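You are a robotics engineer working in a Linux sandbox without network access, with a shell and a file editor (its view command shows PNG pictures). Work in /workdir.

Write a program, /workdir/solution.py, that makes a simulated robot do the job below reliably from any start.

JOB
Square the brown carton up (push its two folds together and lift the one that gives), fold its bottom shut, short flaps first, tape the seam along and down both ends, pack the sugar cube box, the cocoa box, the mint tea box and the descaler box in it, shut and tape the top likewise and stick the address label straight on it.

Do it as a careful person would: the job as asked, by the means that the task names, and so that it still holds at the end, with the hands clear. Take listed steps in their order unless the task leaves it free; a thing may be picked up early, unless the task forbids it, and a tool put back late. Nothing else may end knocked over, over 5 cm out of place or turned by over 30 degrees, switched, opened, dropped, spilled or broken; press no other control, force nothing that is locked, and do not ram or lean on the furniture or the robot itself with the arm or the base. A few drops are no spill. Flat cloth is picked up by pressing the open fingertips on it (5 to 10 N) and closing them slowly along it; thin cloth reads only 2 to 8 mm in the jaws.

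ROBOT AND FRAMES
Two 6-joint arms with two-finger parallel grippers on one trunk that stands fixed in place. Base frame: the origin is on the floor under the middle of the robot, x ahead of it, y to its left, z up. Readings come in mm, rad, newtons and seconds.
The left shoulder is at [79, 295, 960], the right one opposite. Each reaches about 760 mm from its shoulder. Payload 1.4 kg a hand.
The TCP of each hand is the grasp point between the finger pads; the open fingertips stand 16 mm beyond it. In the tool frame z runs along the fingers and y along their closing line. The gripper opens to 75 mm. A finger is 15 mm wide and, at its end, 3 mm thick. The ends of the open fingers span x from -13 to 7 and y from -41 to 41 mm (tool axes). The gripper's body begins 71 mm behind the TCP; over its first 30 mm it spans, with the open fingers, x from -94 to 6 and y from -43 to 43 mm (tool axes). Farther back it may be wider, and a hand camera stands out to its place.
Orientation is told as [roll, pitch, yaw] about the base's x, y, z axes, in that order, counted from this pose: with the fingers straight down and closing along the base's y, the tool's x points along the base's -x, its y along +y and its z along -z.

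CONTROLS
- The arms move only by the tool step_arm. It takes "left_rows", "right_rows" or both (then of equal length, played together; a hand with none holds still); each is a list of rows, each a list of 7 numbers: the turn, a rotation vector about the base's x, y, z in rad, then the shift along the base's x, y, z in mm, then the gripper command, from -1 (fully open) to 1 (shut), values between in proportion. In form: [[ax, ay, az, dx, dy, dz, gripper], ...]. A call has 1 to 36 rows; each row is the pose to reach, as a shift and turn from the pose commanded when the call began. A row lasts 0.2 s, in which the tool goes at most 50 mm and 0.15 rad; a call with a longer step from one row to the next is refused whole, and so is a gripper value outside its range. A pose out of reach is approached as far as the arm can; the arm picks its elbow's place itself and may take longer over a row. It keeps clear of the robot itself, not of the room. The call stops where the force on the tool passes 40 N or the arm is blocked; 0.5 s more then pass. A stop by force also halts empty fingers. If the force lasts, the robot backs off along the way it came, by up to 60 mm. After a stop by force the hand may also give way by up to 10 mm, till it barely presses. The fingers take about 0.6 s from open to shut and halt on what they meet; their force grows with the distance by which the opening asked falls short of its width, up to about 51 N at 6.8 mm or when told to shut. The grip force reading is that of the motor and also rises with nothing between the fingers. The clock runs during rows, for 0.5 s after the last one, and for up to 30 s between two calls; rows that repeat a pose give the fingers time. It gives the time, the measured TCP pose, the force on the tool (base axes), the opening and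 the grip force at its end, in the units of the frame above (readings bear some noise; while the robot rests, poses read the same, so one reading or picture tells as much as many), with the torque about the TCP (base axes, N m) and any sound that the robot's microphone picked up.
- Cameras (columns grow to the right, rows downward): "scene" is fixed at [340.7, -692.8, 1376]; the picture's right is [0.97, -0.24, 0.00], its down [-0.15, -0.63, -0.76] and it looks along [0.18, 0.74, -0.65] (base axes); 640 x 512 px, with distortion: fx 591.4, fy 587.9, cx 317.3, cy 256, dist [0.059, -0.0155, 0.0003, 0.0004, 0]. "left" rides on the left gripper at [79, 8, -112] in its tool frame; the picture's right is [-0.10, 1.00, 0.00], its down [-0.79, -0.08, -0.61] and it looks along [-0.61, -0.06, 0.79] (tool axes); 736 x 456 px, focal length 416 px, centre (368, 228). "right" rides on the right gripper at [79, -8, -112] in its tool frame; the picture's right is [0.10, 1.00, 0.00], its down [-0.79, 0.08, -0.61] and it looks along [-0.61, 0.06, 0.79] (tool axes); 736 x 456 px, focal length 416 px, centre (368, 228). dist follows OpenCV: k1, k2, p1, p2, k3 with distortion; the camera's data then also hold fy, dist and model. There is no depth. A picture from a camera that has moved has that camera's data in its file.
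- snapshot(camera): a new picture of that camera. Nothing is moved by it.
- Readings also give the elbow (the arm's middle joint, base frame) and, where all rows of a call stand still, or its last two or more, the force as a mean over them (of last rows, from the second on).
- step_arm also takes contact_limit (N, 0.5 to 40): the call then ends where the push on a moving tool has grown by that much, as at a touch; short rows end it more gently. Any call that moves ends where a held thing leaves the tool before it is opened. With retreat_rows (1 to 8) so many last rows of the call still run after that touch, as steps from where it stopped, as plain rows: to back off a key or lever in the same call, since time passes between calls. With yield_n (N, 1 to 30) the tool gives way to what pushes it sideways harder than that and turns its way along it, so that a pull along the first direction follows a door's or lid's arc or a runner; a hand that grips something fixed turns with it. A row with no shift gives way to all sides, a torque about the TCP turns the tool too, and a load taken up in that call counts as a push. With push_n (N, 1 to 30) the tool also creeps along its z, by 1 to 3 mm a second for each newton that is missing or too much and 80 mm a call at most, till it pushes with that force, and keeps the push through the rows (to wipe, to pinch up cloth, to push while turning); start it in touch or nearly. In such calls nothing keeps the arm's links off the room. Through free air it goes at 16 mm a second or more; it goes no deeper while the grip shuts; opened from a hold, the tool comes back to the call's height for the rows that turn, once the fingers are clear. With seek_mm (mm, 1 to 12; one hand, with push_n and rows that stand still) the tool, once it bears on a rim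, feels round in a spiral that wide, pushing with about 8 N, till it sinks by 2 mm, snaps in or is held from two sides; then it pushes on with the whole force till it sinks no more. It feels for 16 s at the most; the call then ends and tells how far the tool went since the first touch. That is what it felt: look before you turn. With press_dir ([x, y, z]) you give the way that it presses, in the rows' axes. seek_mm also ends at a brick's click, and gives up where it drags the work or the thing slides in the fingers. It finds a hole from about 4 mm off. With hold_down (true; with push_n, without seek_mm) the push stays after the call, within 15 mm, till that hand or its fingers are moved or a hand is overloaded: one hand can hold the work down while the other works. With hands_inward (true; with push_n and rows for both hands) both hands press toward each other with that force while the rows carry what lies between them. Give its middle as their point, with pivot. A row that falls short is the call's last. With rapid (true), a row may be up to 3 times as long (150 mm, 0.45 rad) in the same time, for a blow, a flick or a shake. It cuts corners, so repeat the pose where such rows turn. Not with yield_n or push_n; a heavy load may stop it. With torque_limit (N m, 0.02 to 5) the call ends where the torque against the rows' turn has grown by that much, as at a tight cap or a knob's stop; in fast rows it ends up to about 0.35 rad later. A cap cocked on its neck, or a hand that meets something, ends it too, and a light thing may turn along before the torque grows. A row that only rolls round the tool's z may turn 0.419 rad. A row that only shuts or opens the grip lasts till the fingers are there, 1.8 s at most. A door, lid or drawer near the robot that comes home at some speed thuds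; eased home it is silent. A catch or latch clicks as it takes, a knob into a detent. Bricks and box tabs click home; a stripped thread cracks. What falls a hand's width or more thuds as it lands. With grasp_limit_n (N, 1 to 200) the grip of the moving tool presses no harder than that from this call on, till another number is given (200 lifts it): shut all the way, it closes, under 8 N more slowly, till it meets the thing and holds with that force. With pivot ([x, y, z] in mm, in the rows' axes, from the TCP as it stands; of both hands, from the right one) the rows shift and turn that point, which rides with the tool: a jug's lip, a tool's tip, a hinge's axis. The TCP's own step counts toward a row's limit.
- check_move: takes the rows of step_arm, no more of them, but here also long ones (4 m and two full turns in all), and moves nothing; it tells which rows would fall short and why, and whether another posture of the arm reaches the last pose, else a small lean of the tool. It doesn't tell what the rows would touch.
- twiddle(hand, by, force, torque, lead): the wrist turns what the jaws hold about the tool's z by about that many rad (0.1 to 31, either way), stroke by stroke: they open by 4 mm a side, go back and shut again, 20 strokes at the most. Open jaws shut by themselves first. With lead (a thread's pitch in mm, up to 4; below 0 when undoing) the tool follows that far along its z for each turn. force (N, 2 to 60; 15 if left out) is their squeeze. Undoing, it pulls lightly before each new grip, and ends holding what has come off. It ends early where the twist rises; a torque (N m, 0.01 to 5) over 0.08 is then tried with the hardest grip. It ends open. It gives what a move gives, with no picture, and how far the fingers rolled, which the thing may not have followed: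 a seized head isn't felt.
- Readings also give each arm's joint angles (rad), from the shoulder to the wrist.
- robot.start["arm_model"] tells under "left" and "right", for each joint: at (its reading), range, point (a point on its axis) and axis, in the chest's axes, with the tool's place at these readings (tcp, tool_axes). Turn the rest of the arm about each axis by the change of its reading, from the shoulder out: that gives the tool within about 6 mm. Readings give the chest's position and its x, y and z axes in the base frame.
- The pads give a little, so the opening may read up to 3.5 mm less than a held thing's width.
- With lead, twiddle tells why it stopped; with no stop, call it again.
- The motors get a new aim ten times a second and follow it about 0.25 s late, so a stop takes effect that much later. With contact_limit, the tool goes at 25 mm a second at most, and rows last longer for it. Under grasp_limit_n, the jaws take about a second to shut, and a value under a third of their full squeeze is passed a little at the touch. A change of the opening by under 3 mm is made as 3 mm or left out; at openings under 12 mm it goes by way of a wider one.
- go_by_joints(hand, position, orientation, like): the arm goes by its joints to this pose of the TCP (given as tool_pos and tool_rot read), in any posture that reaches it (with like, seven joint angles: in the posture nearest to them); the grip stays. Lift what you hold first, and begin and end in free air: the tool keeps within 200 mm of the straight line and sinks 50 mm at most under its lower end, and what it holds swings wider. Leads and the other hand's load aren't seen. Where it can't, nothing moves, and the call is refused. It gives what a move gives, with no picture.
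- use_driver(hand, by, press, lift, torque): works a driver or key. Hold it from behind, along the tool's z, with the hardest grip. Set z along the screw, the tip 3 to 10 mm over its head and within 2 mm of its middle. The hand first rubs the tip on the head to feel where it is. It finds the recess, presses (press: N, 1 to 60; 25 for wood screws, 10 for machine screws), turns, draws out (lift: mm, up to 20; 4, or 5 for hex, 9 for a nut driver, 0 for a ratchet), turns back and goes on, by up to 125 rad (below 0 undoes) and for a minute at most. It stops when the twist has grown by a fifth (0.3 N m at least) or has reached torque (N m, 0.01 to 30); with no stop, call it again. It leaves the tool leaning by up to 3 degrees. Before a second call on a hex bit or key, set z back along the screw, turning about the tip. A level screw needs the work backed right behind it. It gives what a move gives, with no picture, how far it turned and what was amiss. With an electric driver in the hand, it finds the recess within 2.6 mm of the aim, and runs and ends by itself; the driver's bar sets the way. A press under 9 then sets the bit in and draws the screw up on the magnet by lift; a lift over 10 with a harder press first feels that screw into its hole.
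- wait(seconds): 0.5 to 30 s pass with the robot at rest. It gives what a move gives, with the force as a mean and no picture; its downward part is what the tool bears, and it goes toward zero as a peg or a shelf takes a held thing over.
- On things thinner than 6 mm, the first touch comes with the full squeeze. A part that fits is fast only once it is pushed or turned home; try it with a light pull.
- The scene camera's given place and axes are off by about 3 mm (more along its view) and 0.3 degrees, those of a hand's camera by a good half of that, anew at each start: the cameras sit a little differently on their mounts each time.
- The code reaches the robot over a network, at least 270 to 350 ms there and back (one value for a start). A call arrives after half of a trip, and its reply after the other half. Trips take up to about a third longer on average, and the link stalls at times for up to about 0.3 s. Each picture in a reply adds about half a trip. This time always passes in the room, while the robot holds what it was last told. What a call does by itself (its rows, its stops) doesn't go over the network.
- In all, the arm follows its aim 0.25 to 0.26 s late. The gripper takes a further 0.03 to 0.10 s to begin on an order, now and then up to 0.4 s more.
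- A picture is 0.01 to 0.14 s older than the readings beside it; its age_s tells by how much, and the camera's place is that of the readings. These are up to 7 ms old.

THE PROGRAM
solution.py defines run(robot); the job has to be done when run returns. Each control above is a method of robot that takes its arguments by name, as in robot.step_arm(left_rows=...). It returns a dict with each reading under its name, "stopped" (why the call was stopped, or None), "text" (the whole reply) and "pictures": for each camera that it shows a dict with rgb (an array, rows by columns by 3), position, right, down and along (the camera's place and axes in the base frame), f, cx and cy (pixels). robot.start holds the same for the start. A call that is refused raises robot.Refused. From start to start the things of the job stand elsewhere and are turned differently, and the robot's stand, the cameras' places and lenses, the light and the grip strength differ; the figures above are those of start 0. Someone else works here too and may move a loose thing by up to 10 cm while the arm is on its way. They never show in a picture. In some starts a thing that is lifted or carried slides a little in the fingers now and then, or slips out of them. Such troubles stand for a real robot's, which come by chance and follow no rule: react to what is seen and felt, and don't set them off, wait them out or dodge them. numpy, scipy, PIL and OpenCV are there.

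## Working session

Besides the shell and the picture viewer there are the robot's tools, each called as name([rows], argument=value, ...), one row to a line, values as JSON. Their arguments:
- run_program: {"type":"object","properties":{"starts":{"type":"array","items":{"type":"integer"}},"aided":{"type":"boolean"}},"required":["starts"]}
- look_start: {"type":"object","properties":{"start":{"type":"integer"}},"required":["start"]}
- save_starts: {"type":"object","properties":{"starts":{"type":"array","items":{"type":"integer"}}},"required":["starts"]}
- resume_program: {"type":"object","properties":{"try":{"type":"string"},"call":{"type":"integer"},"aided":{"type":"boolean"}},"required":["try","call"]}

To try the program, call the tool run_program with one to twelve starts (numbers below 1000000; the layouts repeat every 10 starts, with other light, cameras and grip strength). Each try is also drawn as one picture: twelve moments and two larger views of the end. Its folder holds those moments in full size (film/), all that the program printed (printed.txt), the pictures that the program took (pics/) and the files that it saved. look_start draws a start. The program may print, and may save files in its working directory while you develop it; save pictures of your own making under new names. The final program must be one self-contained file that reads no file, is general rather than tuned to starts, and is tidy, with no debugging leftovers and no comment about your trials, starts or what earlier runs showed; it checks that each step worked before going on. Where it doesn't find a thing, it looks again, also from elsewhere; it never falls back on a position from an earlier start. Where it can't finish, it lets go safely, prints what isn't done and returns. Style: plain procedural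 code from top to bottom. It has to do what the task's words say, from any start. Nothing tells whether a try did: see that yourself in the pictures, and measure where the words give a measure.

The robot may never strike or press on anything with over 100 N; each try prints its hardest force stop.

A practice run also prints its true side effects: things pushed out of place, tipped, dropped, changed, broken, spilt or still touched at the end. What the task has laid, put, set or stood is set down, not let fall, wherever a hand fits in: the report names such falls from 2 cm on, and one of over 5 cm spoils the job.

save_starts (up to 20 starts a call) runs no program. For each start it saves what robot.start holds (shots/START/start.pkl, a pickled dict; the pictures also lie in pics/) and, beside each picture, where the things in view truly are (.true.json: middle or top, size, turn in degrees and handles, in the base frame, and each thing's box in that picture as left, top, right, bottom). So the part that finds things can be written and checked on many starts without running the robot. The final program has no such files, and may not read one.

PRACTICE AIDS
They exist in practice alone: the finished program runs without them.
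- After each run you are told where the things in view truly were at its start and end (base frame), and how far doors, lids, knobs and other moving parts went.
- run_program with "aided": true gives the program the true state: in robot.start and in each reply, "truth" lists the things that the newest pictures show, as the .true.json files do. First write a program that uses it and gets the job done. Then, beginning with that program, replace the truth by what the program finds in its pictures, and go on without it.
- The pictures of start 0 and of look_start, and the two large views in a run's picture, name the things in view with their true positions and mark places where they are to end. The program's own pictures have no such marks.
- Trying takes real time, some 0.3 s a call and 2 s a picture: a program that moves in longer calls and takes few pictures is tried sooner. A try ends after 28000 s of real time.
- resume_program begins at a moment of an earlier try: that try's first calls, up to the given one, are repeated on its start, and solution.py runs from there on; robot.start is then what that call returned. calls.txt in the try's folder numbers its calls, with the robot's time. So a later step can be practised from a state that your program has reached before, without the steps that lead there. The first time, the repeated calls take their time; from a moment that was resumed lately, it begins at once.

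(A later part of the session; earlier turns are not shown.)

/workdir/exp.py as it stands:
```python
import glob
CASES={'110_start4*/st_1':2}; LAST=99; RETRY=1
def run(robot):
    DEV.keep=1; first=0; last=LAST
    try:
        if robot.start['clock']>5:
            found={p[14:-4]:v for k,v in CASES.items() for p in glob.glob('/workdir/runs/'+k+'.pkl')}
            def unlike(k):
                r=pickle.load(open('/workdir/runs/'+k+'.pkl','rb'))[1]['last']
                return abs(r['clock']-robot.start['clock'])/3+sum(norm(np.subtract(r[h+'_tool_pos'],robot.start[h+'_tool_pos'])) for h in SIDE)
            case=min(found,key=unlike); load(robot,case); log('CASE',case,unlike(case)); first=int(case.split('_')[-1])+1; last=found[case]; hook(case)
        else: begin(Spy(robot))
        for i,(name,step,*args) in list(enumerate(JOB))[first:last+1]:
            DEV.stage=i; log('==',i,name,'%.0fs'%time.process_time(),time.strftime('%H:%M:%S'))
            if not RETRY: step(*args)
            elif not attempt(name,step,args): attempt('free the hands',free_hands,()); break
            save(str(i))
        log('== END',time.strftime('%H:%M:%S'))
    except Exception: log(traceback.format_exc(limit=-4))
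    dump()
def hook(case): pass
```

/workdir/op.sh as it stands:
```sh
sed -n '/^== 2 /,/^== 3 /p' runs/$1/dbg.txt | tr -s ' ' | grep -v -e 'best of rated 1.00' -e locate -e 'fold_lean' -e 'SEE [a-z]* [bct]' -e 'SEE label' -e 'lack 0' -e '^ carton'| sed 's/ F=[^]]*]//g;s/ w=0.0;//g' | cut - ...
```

```bash
cd /workdir && for r in 115_start44 116_start44 117_start45; do echo "--- $r"; grep -v '^#' runs/$r/dbg.txt | grep -v -e '^  carton' -e route -e 'best of' -e locate -e SEE | tr -s ' ' | sed -E 's/(\.[0-9][0-9])[0-9]+/\1/g' | cut -c1-150 | sed -n '2,34p' | grep -v -e 'contact .* .* ' ; done; sh op.sh 126_start50 | sed -n '4,40p' | cut -c1-150
```

```text
--- 115_start44
 table 0.49 6.59 0.0 0.25
 folds 359.48
 table at 0.29
 trial 6.2 8:2.0/765/13 11:2.0/766/14 14:2.0/766/13 17:2.0/765/13 20:2.0/765/13 22:2.0/765/13 rest 2.0
 trial 11.7 8:2.0/765/18 11:2.0/765/19 14:4.4/767/18 rest 2.0
 trial 7.9 8:2.0/765/14 11:2.0/765/14 14:2.0/765/14 17:2.0/765/14 20:2.0/764/13 22:2.0/764/13 rest 2.0
 trial 10.5 8:2.0/765/17 11:4.2/767/17 rest 2.0
 trial 9.2 8:2.0/765/15 11:2.0/765/16 14:2.0/765/15 17:4.1/766/15 rest 2.0
 trial 6.1 8:2.0/766/13 11:2.0/766/14 14:2.0/766/13 17:2.0/766/13 20:2.0/766/13 22:2.0/765/13 rest 2.0
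 trial 12.4 8:2.0/765/19 11:3.2/767/19 rest 2.0
Traceback (most recent call last):
 File "solution.py", line 1349, in run
 case=min(found,key=unlike); load(robot,case); log('CASE',case,unlike(case)); first=int(case.split('_')[-1])+1; last=found[case]; hook(case)
 ~~~~^^^^^^
 File "solution.py", line 1382, in hook
 raise Exception
Exception

--- 116_start44
== 2 open the carton 1s 10:25:59
 table 0.68 11.83 0.0 0.25
 contact 2.03
 contact -0.93
 contact 1.88
 contact -1.98
 folds 360.12
 folds 351.67
 folds 349.13
 folds 350.23
SAVED 2 call 91
== END 10:26:40
--- 117_start45
== 2 open the carton 1s 10:26:52
 skid [ 527.9 -188.6] [ 527.9 -188.6] [106.2 82. ]
 table -0.95 15.54 0.30 0.45
 contact -2.48
 folds 358.87
 table -2.58 16.59 0.2 0.70
 contact -0.17
 folds 358.52
 folds 347.45
 folds 344.78
 folds 355.27
TROUBLE the carton stayed flat []
 table -2.48 16.08 0.25 0.60
 contact -1.09
 contact 0.27
 folds 357.24
 folds 347.56
 folds 343.41
 folds 348.52
SAVED 2 call 136
== END 10:28:23
 SEE carton [ 485. -135. 756.] 73 sk 2 [0 0 0 0 0 0 0 0] err [ 2. -4.9 -0.4] -0.4 true sk 2 [0 0 0 0 0 0 0 0] tilt 0
#67 t=131 L [533.4 54.5 779. ] e=[-1.2 -2.6 2.6] R [ 423.5 -321.2 777.6] e=[-0. 0.1 0.2] 
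#68 t=132 L [534.7 56.1 774.1] e=[ 0. -0.9 -2.3] 
#69 t=133 L [534.6 57.2 773.6] e=[-0. 0.2 -2.8] 
#70 t=135 L [534.2 58.1 772. ] e=[-0.5 1.1 -4.3] 
#71 t=137 L [533.5 55.8 761.3] e=[-0.8 -0.4 12.5] R [ 423.5 -320.9 765.2] e=[-0.3 -0.5 10.4] 
 table -0.02781280926023122 10.575061435008294 0.25 0.15000000000000002
#72 t=139 L [534.3 57.3 761.8] e=[ 6.6 -5.5 15.4] R [ 421.7 -319.6 770.2] e=[-2.3 0.8 -3.7] 
#73 t=140 R [ 426.8 -321.3 776.2] e=[ 3.2 -1. 2.3] 
#74 t=141 R [ 425.5 -320.1 774.9] e=[1.8 0.3 1.1] 
#75 t=142 R [ 423. -318.9 774.2] e=[-0.8 1.6 0.3] 
#76 t=145 L [530.5 49.5 762.2] e=[11.7 10.8 9.3] R [ 425. -308. 775.5] e=[-4.1 -7.2 -2.3] 
 contact 1.816968257193606
#77 t=147 L [531.9 52.4 762.3] e=[ 4. -1.6 11. ] R [ 420.7 -321.5 772.5] e=[-2.9 -0.1 0.4] 
#78 t=150 L [529.4 48.1 762.1] e=[10.6 9.4 9.2] R [ 423.8 -310. 774. ] e=[-5.2 -9.3 -1.9] 
 contact 0.3469475949419927
#79 t=151 L [528.5 46.6 762. ] e=[19.4 22.7 7.1] R [ 424.2 -308.3 774.2] e=[ -7.7 -20.7 -6.2] 
 folds 357.07033399591046
#80 t=154 L [526.3 42.9 763.1] e=[63.2 77.4 -3.6] R [ 427.6 -305.7 776.5] e=[-10.8 -73.6 -28. ] 
 folds 349.04429131124664
#81 t=156 L [525.7 42.5 762.1] e=[62.6 77.1 -4.6] R [ 426.9 -298.5 817.1] e=[ -9. -67.7 -22.8] 
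 folds 345.7325730391827
#82 t=159 L [529. 47.2 763.2] e=[22.4 27.2 7.7] R [ 428.9 -288.8 842.8] e=[ -8.9 -27.4 -8.2] 
 folds 346.8412842991267
#83 t=160 L [527. 46.3 763.1] e=[26.7 28.6 -1.6] R [ 440.5 -274.4 865. ] e=[ -7.2 -25.7 -2.6] 
#84 t=162 L [513.6 54.8 763. ] e=[27. 25. -4.] R [ 460.3 -250.7 886.4] e=[ -5.3 -25.8 5.2] 
#85 t=164 L [513.4 56.6 763.2] e=[24.8 21.1 -1.4] R [ 467.7 -215.1 906.1] e=[ -2.6 -19.2 11.6] 
#86 t=165 L [512.9 56.8 762.6] e=[23.9 20.4 -1.6] R [ 475.3 -172.8 915.8] e=[ 0.3 -10.5 18.8] 
#87 t=169 L [511. 58.3 761.9] e=[15.2 -0.8 6.5] R [ 455.6 -292.9 843.5] e=[-2.7 -3.1 2. ] 
#88 t=171 L [498.6 85.8 852. ] e=[-1.5 3.3 -4.1] R [ 453.1 -307.1 929. ] e=[-3.3 -2.4 -2.5] 
#89 t=177 L [ 176.1 443. 1002. ] e=[-0.9 -1.5 -0.1] 
#90 t=180 R [ 232.7 -526.6 1006.8] e=[-0.7 1.1 -0.1] 
 SEE carton [ 491. -118. 792.] 80 sk 31 [0 0 0 0 0 0 0 0] err [ 2. -3.5 -0.4] -0.1 true sk 31 [0 0 0 0 0 0 0 0] tilt 0
SAVED 2 call 91
== 3 square the carton 22s 11:50:52
```

```bash
cd /workdir && wc -l core.py sight.py steps.py main.py dev.py exp.py && cat core.py
```

```text
  303 core.py
  396 sight.py
  555 steps.py
   59 main.py
   60 dev.py
   21 exp.py
 1394 total
"""Make up the brown carton, pack the four boxes in it, tape it shut and label it.

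Lengths are in mm, angles in rad and forces in N. Poses are 4 x 4 matrices in the base frame.
"""
from functools import lru_cache
from itertools import product
from types import SimpleNamespace
import cv2
import numpy as np
from scipy.optimize import least_squares
from scipy.sparse.csgraph import dijkstra
from scipy.spatial import ConvexHull
from scipy.spatial.distance import cdist
from scipy.spatial.transform import Rotation

# All that the program knows of the robot and of the things on the table.
G=SimpleNamespace()
class Trouble(Exception):
    """A step has not gone as it should."""
def require(condition,complaint):
    if not condition: raise Trouble(complaint)

#### Geometry
PI=np.pi
EX,EY,EZ=np.eye(3)
TABLE=750.
CORNERS=np.array(list(product((0.,1.),repeat=3)))
rad=np.radians
norm=np.linalg.norm
def rot(v): return cv2.Rodrigues(np.asarray(v,float))[0]
def rotvec(R): return Rotation.from_matrix(R).as_rotvec()
def Rx(a):
    c,s=np.cos(a),np.sin(a); return np.array([[1,0,0],[0,c,-s],[0,s,c]])
def Ry(a):
    c,s=np.cos(a),np.sin(a); return np.array([[c,0,s],[0,1,0],[-s,0,c]])
def Rz(a):
    c,s=np.cos(a),np.sin(a); return np.array([[c,-s,0],[s,c,0],[0,0,1]])
def unit(v): return np.asarray(v,float)/norm(v)
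def azimuth(v): return np.arctan2(v[1],v[0])
def pose(place,R=np.eye(3)):
    M=np.eye(4); M[:3,:3]=R; M[:3,3]=place; return M
def inv(M): return pose(-M[:3,:3].T@M[:3,3],M[:3,:3].T)
def ap(M,points):
    """Apply a pose to points."""
    return np.asarray(points,float)@M[:3,:3].T+M[:3,3]
def shift(M,d): return pose(M[:3,3]+d,M[:3,:3])
def nudge(x):
    """Small pose change from a shift and a turn, the turn in mm on a lever of 200 mm."""
    return pose(x[:3],rot(np.asarray(x[3:6])/200))
def slid(M,dx,dy,turn=0.,about=(0,0,0)):
    """M slid on the table and turned about the upright through one of its own points."""
    p=ap(M,about); return pose(p+[dx,dy,0],Rz(turn))@pose(-p)@M
def blend(A,B,t): return pose(A[:3,3]+(B[:3,3]-A[:3,3])*t,rot(rotvec(B[:3,:3]@A[:3,:3].T)*t)@A[:3,:3])
def apart(A,B):
    """Distance and angle between two poses."""
    return norm(B[:3,3]-A[:3,3]),norm(rotvec(B[:3,:3]@A[:3,:3].T))
def alike(A,B,distance,angle): return all(np.less(apart(A,B),(distance,angle)))
def slab(corner,a,b,c): return corner+CORNERS@np.array([a,b,c])
def block(low,high): return low+CORNERS*np.subtract(high,low)
def cloud(slabs,step=12.):
    """Points that fill these slabs."""
    points=[]
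    for s in slabs:
        sides=s[[4,2,1]]-s[0]
        grid=np.meshgrid(*[np.linspace(0,1,int(norm(v)/step)+2) if norm(v)>5 else [0.5] for v in sides])
        points.append(s[0]+np.reshape(grid,(3,-1)).T@sides)
    return np.concatenate(points)
def slab_gap(points,slabs):
    """Least distance from the points to the slabs; below zero inside one."""
    gaps=[]
    for s in slabs:
        sides=s[[4,2,1]]-s[0]; size=norm(sides,axis=1); d=abs((points-s.mean(0))@sides.T/size)-size/2
        gaps.append((norm(np.maximum(d,0),axis=1)+np.minimum(d.max(1),0)).min())
    return min(gaps)

#### The arms
SIDE={'left':1.,'right':-1.}
OTHER={'left':'right','right':'left'}
DOWN=np.diag([-1.,1,-1])
LIMITS=np.array([[-2.583,3.019],[-1.536,2.059],[0.45,3.054],[-1.536,1.536],[0.035,3.107],[-2.059,2.059]])
# Joint stiffness in N m per rad, and how far friction holds each joint behind its aim.
STIFFNESS=np.array([80,80,80,10,10,10.])
FRICTION=np.array([4,11,9,10,9,7])/1000
# A joint that is held farther than this from its aim counts as blocked.
GREATEST_FLEX=np.array([0.2,0.2,0.2,0.21,0.39,0.39])
# The upper front corners of the two blocks that make up the robot's trunk.
TRUNK=np.array([[157,330,863],[103,330,950.]])
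# The middle of the fingertips, and their edge on the camera's side, in the tool frame.
TIP=np.array([-3,0,16.])
NAIL=np.array([7,0,16.])
def shoulder(h): return np.array([60,300*SIDE[h],960.])
def chain(h,q):
    """Nominal tool pose, and the places of the joints and of the wrist motor."""
    s=-SIDE[h]; R=Rz(s*q[0]); joints=[shoulder(h)+R@[20,0,0]]
    for angle,link in zip(q[1:4],([0,0,264],[-60,0,245],[0,0,74])):
        R=R@Ry(angle); joints.append(joints[-1]+R@link)
    joints.append(joints[-1]-R[:,0]*52); R=R@Rx(s*(q[4]-PI/2))@Rz(s*q[5])
    return pose(joints[3]+R@[44,0,166.3],R),joints
def forward(h,q): return chain(h,q)[0]
def inverse(h,M):
    """Nominal joint angles for a tool pose, or None."""
    s=-SIDE[h]; wrist=ap(M,[-44,0,-166.3])-shoulder(h); swing=azimuth(wrist); R=Rz(-swing)@M[:3,:3]
    pitch=(np.arctan2(R[0,2],R[2,2])+0.5)%(2*PI)-0.5; lean=-np.arcsin(np.clip(R[1,2],-1,1))
    roll=azimuth(((Ry(pitch)@Rx(lean)).T@R)[:,0])
    r=np.hypot(wrist[0],wrist[1])-20-74*np.sin(pitch); z=wrist[2]-74*np.cos(pitch); forearm=np.hypot(245,60)
    c=(r*r+z*z-264**2-forearm**2)/(2*264*forearm)
    if abs(c)>1: return None
    bend=np.arccos(c); upper=np.arctan2(r,z)-np.arctan2(forearm*np.sin(bend),264+forearm*c); elbow=bend+np.arctan2(60,245)
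    return np.array([s*swing,upper,elbow,pitch-upper-elbow,PI/2+s*lean,s*roll])
def posed(h,q,errors=None):
    """True tool pose at these joint readings."""
    e=G.errors[h] if errors is None else errors
    return pose(shoulder(h))@nudge(e[6:12])@pose(-shoulder(h))@forward(h,q+e[:6]/200)
def angles(h,M):
    """Joint readings at which the tool truly has this pose, or None."""
    e=G.errors[h]; q=inverse(h,pose(shoulder(h))@inv(nudge(e[6:12]))@pose(-shoulder(h))@M)
    return None if q is None else q-e[:6]/200
def room(h,*poses):
    """How far the joints stay from their limits, and the wrist and its camera from the trunk, in these poses; below zero out of reach."""
    least=9.
    for M in poses:
        q=angles(h,M)
        if q is None: return -1.
        centres=abs(ap(M,[[80,0,-114],[-44,0,-166]])); trunk=norm(np.maximum(centres-TRUNK[:,None],0),axis=2)-[28,41]
        least=min(least,(q-LIMITS[:,0]).min(),(LIMITS[:,1]-q).min(),trunk.min()/100)
    return least
def toward(h,M,d):
    """M shifted by d, or by as much of that as the arm can reach."""
    return next((shift(M,d*t) for t in np.linspace(1,0.1,10) if room(h,shift(M,d*t))>0.03),M)
def jacobian(h,q,point):
    """Metres that a point of the tool goes for each rad of each joint."""
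    moved=np.array([ap(forward(h,q+d),point) for d in np.eye(6)*1e-5])
    return (moved-ap(forward(h,q),point)).T*100
def flex(h,M,force,point):
    """How far each joint's aim must lie ahead for the tool to push with this force, and the share that this is of what is allowed."""
    offsets=jacobian(h,angles(h,M),point).T@force/STIFFNESS
    return offsets,(abs(offsets)/GREATEST_FLEX).max()
def press(h,M,force,point=TIP):
    """The aim that makes the soft arm push with this force, or as hard as it may, while its tool is held at M."""
    q=angles(h,M)
    if q is None or not np.any(force): return M
    offsets,strain=flex(h,M,force,point); return posed(h,q+offsets/max(1,strain))
def facing(heading,tilt,roll=0.):
    """Tool axes with the fingers tilted from straight down toward a heading."""
    return Rz(heading)@Ry(-tilt)@Rz(roll)@DOWN
def tip(place,R,point=TIP):
    """Tool pose that puts a point of the tool at a place."""
    return pose(place-R@point,R)
def touch(place,normal,R):
    """Tool pose whose shut fingertips just reach a surface."""
    m=abs(R.T@normal); return tip(place+normal*(m[0]*10+m[1]*3.3),R)
def reading(h): return pose(G.last[h+'_tool_pos'],Rotation.from_euler('xyz',G.last[h+'_tool_rot']).as_matrix()@DOWN)
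def joints(h): return np.delete(G.last[h+'_joint angles'],2)
def here(h): return posed(h,joints(h))
def width(h): return G.last[h+'_gripper_width']

#### Moving
def forget_aim(h):
    """Take the arm's present pose for its aim."""
    G.sent[h]=reading(h); G.q[h]=joints(h); G.aim[h]=here(h); G.lag[h]=np.zeros(6); G.trim[h]=np.zeros(6)
def command(h,M):
    """The pose to send so that the tool truly gets to M, against joint friction and its load."""
    q=angles(h,M); require(q is not None,f'a pose is out of reach of the {h} arm')
    G.lag[h]=np.clip(G.lag[h]+4*(q-G.q[h]),-FRICTION,FRICTION); G.q[h]=q
    weight,centre=G.weight[h]; sag=jacobian(h,q,centre)[2]*weight/STIFFNESS if weight else 0
    return forward(h,np.clip(q+G.lag[h]+G.trim[h]+sag,LIMITS[:,0]+0.01,LIMITS[:,1]-0.01))
def steps(A,B,stride,turn): return max(1,int(np.ceil(max(np.divide(apart(A,B),(stride,turn))))))
def play(paths,openings={},**options):
    """Send the hands through these poses, one a row, with these openings."""
    rows={h:[] for h in paths}; sent=dict(G.sent); count=len(next(iter(paths.values())))
    widths={h:np.broadcast_to(openings.get(h,G.opening[h]),count) for h in paths}
    for i in range(count):
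        new={h:command(h,path[i]) for h,path in paths.items()}; n=max(steps(sent[h],new[h],48,0.145) for h in paths)
        for h in paths:
            rows[h]+=[(blend(sent[h],new[h],(j+1)/n),widths[h][i]) for j in range(n)]; G.aim[h]=paths[h][i]
        sent.update(new)
    for i in range(0,len(next(iter(rows.values()))),36):
        call={}
        for h in paths:
            A=G.sent[h]; part=rows[h][i:i+36]; G.sent[h],G.opening[h]=part[-1]
            call[h+'_rows']=[np.r_[rotvec(M[:3,:3]@A[:3,:3].T),M[:3,3]-A[:3,3],1-w/37.5].round(5).tolist() for M,w in part]
        G.last=G.robot.step_arm(**call,**options); G.heard+=G.last['text'].partition('heard:')[2].partition('\n')[0]
        if G.last['stopped'] or 'out of reach' in G.last['text']:
            for h in paths: forget_aim(h); G.adrift.add(h)
            raise Trouble(f"a move was cut short ({G.last['stopped'] or 'out of reach'})")
def listen():
    """The sounds that have been heard since this was last asked."""
    sounds,G.heard=G.heard,''; return sounds
def anchor(h):
    """Make the arm's aim known again after a move that was cut short."""
    M=forward(h,G.q[h]); turn=Rotation.from_matrix(M[:3,:3]@DOWN).as_euler('xyz'); G.adrift.discard(h)
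    try: G.last=G.robot.go_by_joints(hand=h,position=M[:3,3].tolist(),orientation=turn.tolist())
    except G.robot.Refused: return
    G.sent[h]=M; G.lag[h]=np.zeros(6); G.trim[h]=np.zeros(6)
def move(stride,turn=None,hold=0,openings={},**goals):
    """Go straight through a pose or a list of poses for each hand, by at most stride and turn a row."""
    goals={h:[G.aim[h]]+(way if isinstance(way,list) else [way]) for h,way in goals.items()}
    paths={h:[] for h in goals}; turn=turn or min(0.13,stride*0.005)
    for k in range(1,len(next(iter(goals.values())))):
        n=max(steps(way[k-1],way[k],stride,turn) for way in goals.values())
        for h,way in goals.items(): paths[h]+=[blend(way[k-1],way[k],(i+1)/n) for i in range(n)]
    play({h:path+path[-1:]*hold for h,path in paths.items()},openings)
def miss(h,point=TIP):
    """From where a point of the tool should be to where it is."""
    return ap(here(h),point)-ap(G.aim[h],point)
def settle(*hands,within=1.5,point=TIP):
    """In free air, take out what the hands are off their aims."""
    for _ in range(3):
        off=[h for h in hands if norm(miss(h,point))>within or apart(here(h),G.aim[h])[1]>within*0.012]
        if not off: return
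        for h in off:
            error=G.q[h]-joints(h); lag=np.where(abs(error)>0.003,np.sign(error)*FRICTION,G.lag[h]); onward=lag*G.lag[h]>0
            G.trim[h]=np.clip(G.trim[h]+np.where(onward,error,error/2),-0.06,0.06); G.lag[h]=np.where(onward,G.lag[h],lag*0.6)
        play({h:[G.aim[h]]*2 for h in off})
def grip(h,opening,**options): play({h:[G.aim[h]]*5},{h:opening},**options)
def wait(seconds): G.last=G.robot.wait(seconds=seconds)

#### Keeping clear
FINGER=np.array([(7,0,16),(-13,0,16),(7,3.5,16),(-13,3.5,16),(7,0,-71),(7,23,-62),(7,23,-71),(7,6,-8),(-62,0,-48),(-62,0,-71),(-62,23,-62),(-62,23,-71)],float)
HAND_BALLS=np.array([(-3,0,0,12),(-22,0,-42,36),(-44,0,-85,62),(-44,0,-150,38),(-44,0,-205,42),(80,0,-114,28),(30,0,-158,14)],float)
def hand_parts(w):
    """Convex pieces of a hand that is open by w: fingers, their slides, body, motor, camera, bracket and wrist."""
    parts=[FINGER*[1,s,1]+[0,s*w/2,0] for s in(1,-1)]
    for s in(1,-1): parts+=[block((-96,s*w/2,-72),(-36,s*(w/2+24),-50)),block((-36,s*(w/2+23),-80),(8,s*(w/2-39),-62))]
    parts+=[block((-94,-43,-101),(6,43,-71)),block((-76,-32,-240),(-12,32,-100)),block((62,-24,-132),(98,24,-96))]
    return parts+[slab(np.array([-12,-6,-198]),(82,0,65),(0,12,0),(0,0,16)),block((-84,-45,-290),(-4,45,-200))]
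@lru_cache(None)
def hand_planes(w): return [np.unique(ConvexHull(part).equations.round(4),axis=0) for part in hand_parts(w)]
def hand_gaps(M,w,points):
    """How far each point is from a hand, up to 99."""
    local=ap(inv(M),points); gaps=np.full(len(points),99.); near=np.flatnonzero((abs(local-[0,0,-135])<[150,110,205]).all(1))
    for planes in hand_planes(round(w)): gaps[near]=np.minimum(gaps[near],(local[near]@planes[:,:3].T+planes[:,3]).max(1))
    return gaps
def hand_height(M,w):
    """Height over the table of a hand's lowest part, the fingers aside."""
    return ap(M,np.concatenate(hand_parts(w)[2:]))[:,2].min()-TABLE
def carried(h,M): return np.c_[ap(M,G.load[h][:,:3]),G.load[h][:,3]]
def links(h,q):
    """Balls (centre, radius) round the links of an arm."""
    at=chain(h,q)[1]; centres=[a+(b-a)*t for a,b,n in zip(at,at[1:],(5,5,1,1)) for t in np.arange(1,n+1)/n]
    return np.c_[centres,(40,40,40,40,56,40,40,40,40,40,42,36)]
def arm_balls(h,q,w):
    M=posed(h,q); hand=np.c_[ap(M,HAND_BALLS[:,:3]),HAND_BALLS[:,3]]; hand[:2,3]+=w/2
    return np.r_[hand,links(h,q),carried(h,M)]
def obstacles():
    """Points of all that the arms must keep clear of, and where each thing's points begin."""
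    groups=[cloud(solids(name),15) for name in G.things]+[cloud([block((x-29,-y,z-100),(x-25,y,z-25)) for x,y,z in TRUNK],25)]
    if G.carton: groups.append(cloud(panels(G.carton)))
    return np.concatenate(groups),np.cumsum([0]+[len(g) for g in groups[:-1]])
def clearances(h,q,w,things):
    """Distances of an arm and its load from each thing, from the table and from the other arm."""
    points,first=things; M=posed(h,q); load=carried(h,M); balls=np.r_[links(h,q),load]
    gaps=np.minimum((cdist(points,balls[:,:3])-balls[:,3]).min(1),hand_gaps(M,w,points))
    height=(load[:,2]-load[:,3]-TABLE+5).min(initial=hand_height(M,w))
    own=arm_balls(h,q,w); other=arm_balls(OTHER[h],G.q[OTHER[h]],width(OTHER[h]))
    return np.r_[np.minimum.reduceat(gaps,first),height,(cdist(own[:,:3],other[:,:3])-own[:,3:]-other[:,3]).min()]
def route(h,goal,w):
    """Joint angles to pass through on the way to a pose, by a lazy search over lifted and backed-off postures."""
    things=obstacles(); ends=[G.q[h],angles(h,goal)]; given=[clearances(h,q,w,things) for q in ends]
    def lack(q):
        """By how much a posture comes too near to something; near the ends of the way, their own gaps must do."""
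        need=np.minimum(28,np.min([gaps+50*abs(q-end).max() for gaps,end in zip(given,ends)],0))-3
        return (need-clearances(h,q,w,things)).max()
    def toll(a,b):
        worst=0.
        for q in np.linspace(a,b,int(abs(a-b).max()/0.04)+2)[1:]:
            worst=max(worst,lack(q))
            if worst>25: return 100.
        return (worst/7)**2
    if toll(*ends)<0.05: return np.array(ends)
    random=np.random.default_rng(G.tries); stops=[]
    for t,up in product((0.25,0.5,0.75),(60,120,190)): stops+=[shift(M,EZ*up) for M in(blend(G.aim[h],goal,t),posed(h,ends[0]*(1-t)+ends[1]*t))]
    for M in(G.aim[h],goal):
        inward=unit((shoulder(h)-M[:3,3])*[1,1,0])
        for back,up,near in((40,0,0),(90,0,0),(0,50,0),(0,110,0),(0,180,0),(50,60,0),(80,130,0),(0,80,60),(0,160,80)):
            stops.append(shift(M,-M[:3,2]*back+EZ*up+inward*near))
    for _ in range(70):
        place=random.uniform([250,-80,930],[520,420,1130])*[1,SIDE[h],1]
        stops.append(pose(place,facing(*random.uniform([-1.2,0,-1.2],[0.4,1.2,1.2])*[SIDE[h],1,1])))
    nodes=np.array(ends+[q for q in(angles(h,M) for M in stops if room(h,M)>0.06) if lack(q)<3])
    cost=cdist(nodes,nodes,'chebyshev')+0.05; known=np.zeros(cost.shape,bool)
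    while True:
        onward=dijkstra(cost+1e3*~known*(known.sum()>700),indices=1,return_predecessors=True)[1]; way=[0]
        while way[-1]!=1: way.append(onward[way[-1]])
        new=[edge for edge in zip(way,way[1:]) if not known[edge]]
        if not new: break
        i,j=new[-1 if 1 in new[-1] else 0]; known[i,j]=known[j,i]=True; cost[i,j]=cost[j,i]=cost[i,j]+toll(nodes[i],nodes[j])
    log('  route',h,len(way)-2,known.sum()//2,'lack %.0f'%(7*max(toll(nodes[i],nodes[j]) for i,j in zip(way,way[1:]))**.5),worst_lack(h,nodes[way],w,things,given,ends))
    require(max(toll(nodes[i],nodes[j]) for i,j in zip(way,way[1:]))<13,f'the {h} arm has no free way'); return nodes[way]
def travel(openings={},**goals):
    """Take each hand in turn to its pose, round all that is in the way."""
    for h,M in goals.items():
        require(room(h,M)>0,f'a pose is out of reach of the {h} arm')
        if h in G.adrift: anchor(h)
        opening=openings.get(h,G.opening[h]); way=route(h,M,max(width(h),opening)); path=[]
        for a,b in zip(way,way[1:]):
            leg=[posed(h,a),posed(h,b)]
            while max(steps(A,B,42,0.13) for A,B in zip(leg,leg[1:]))>1:
                leg=[posed(h,q) for q in np.linspace(a,b,len(leg)+1+len(leg)//6)]
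            path+=leg[1:]+leg[-1:]
        half=len(path)//2; path+=path[-1:]*max(0,4-half)
        play({h:path},{h:[G.opening[h]]*half+[opening]*(len(path)-half)})
def park(*hands): travel(**{h:posed(h,G.park[h]) for h in hands or SIDE if abs(G.q[h]-G.park[h]).max()>0.01})
```

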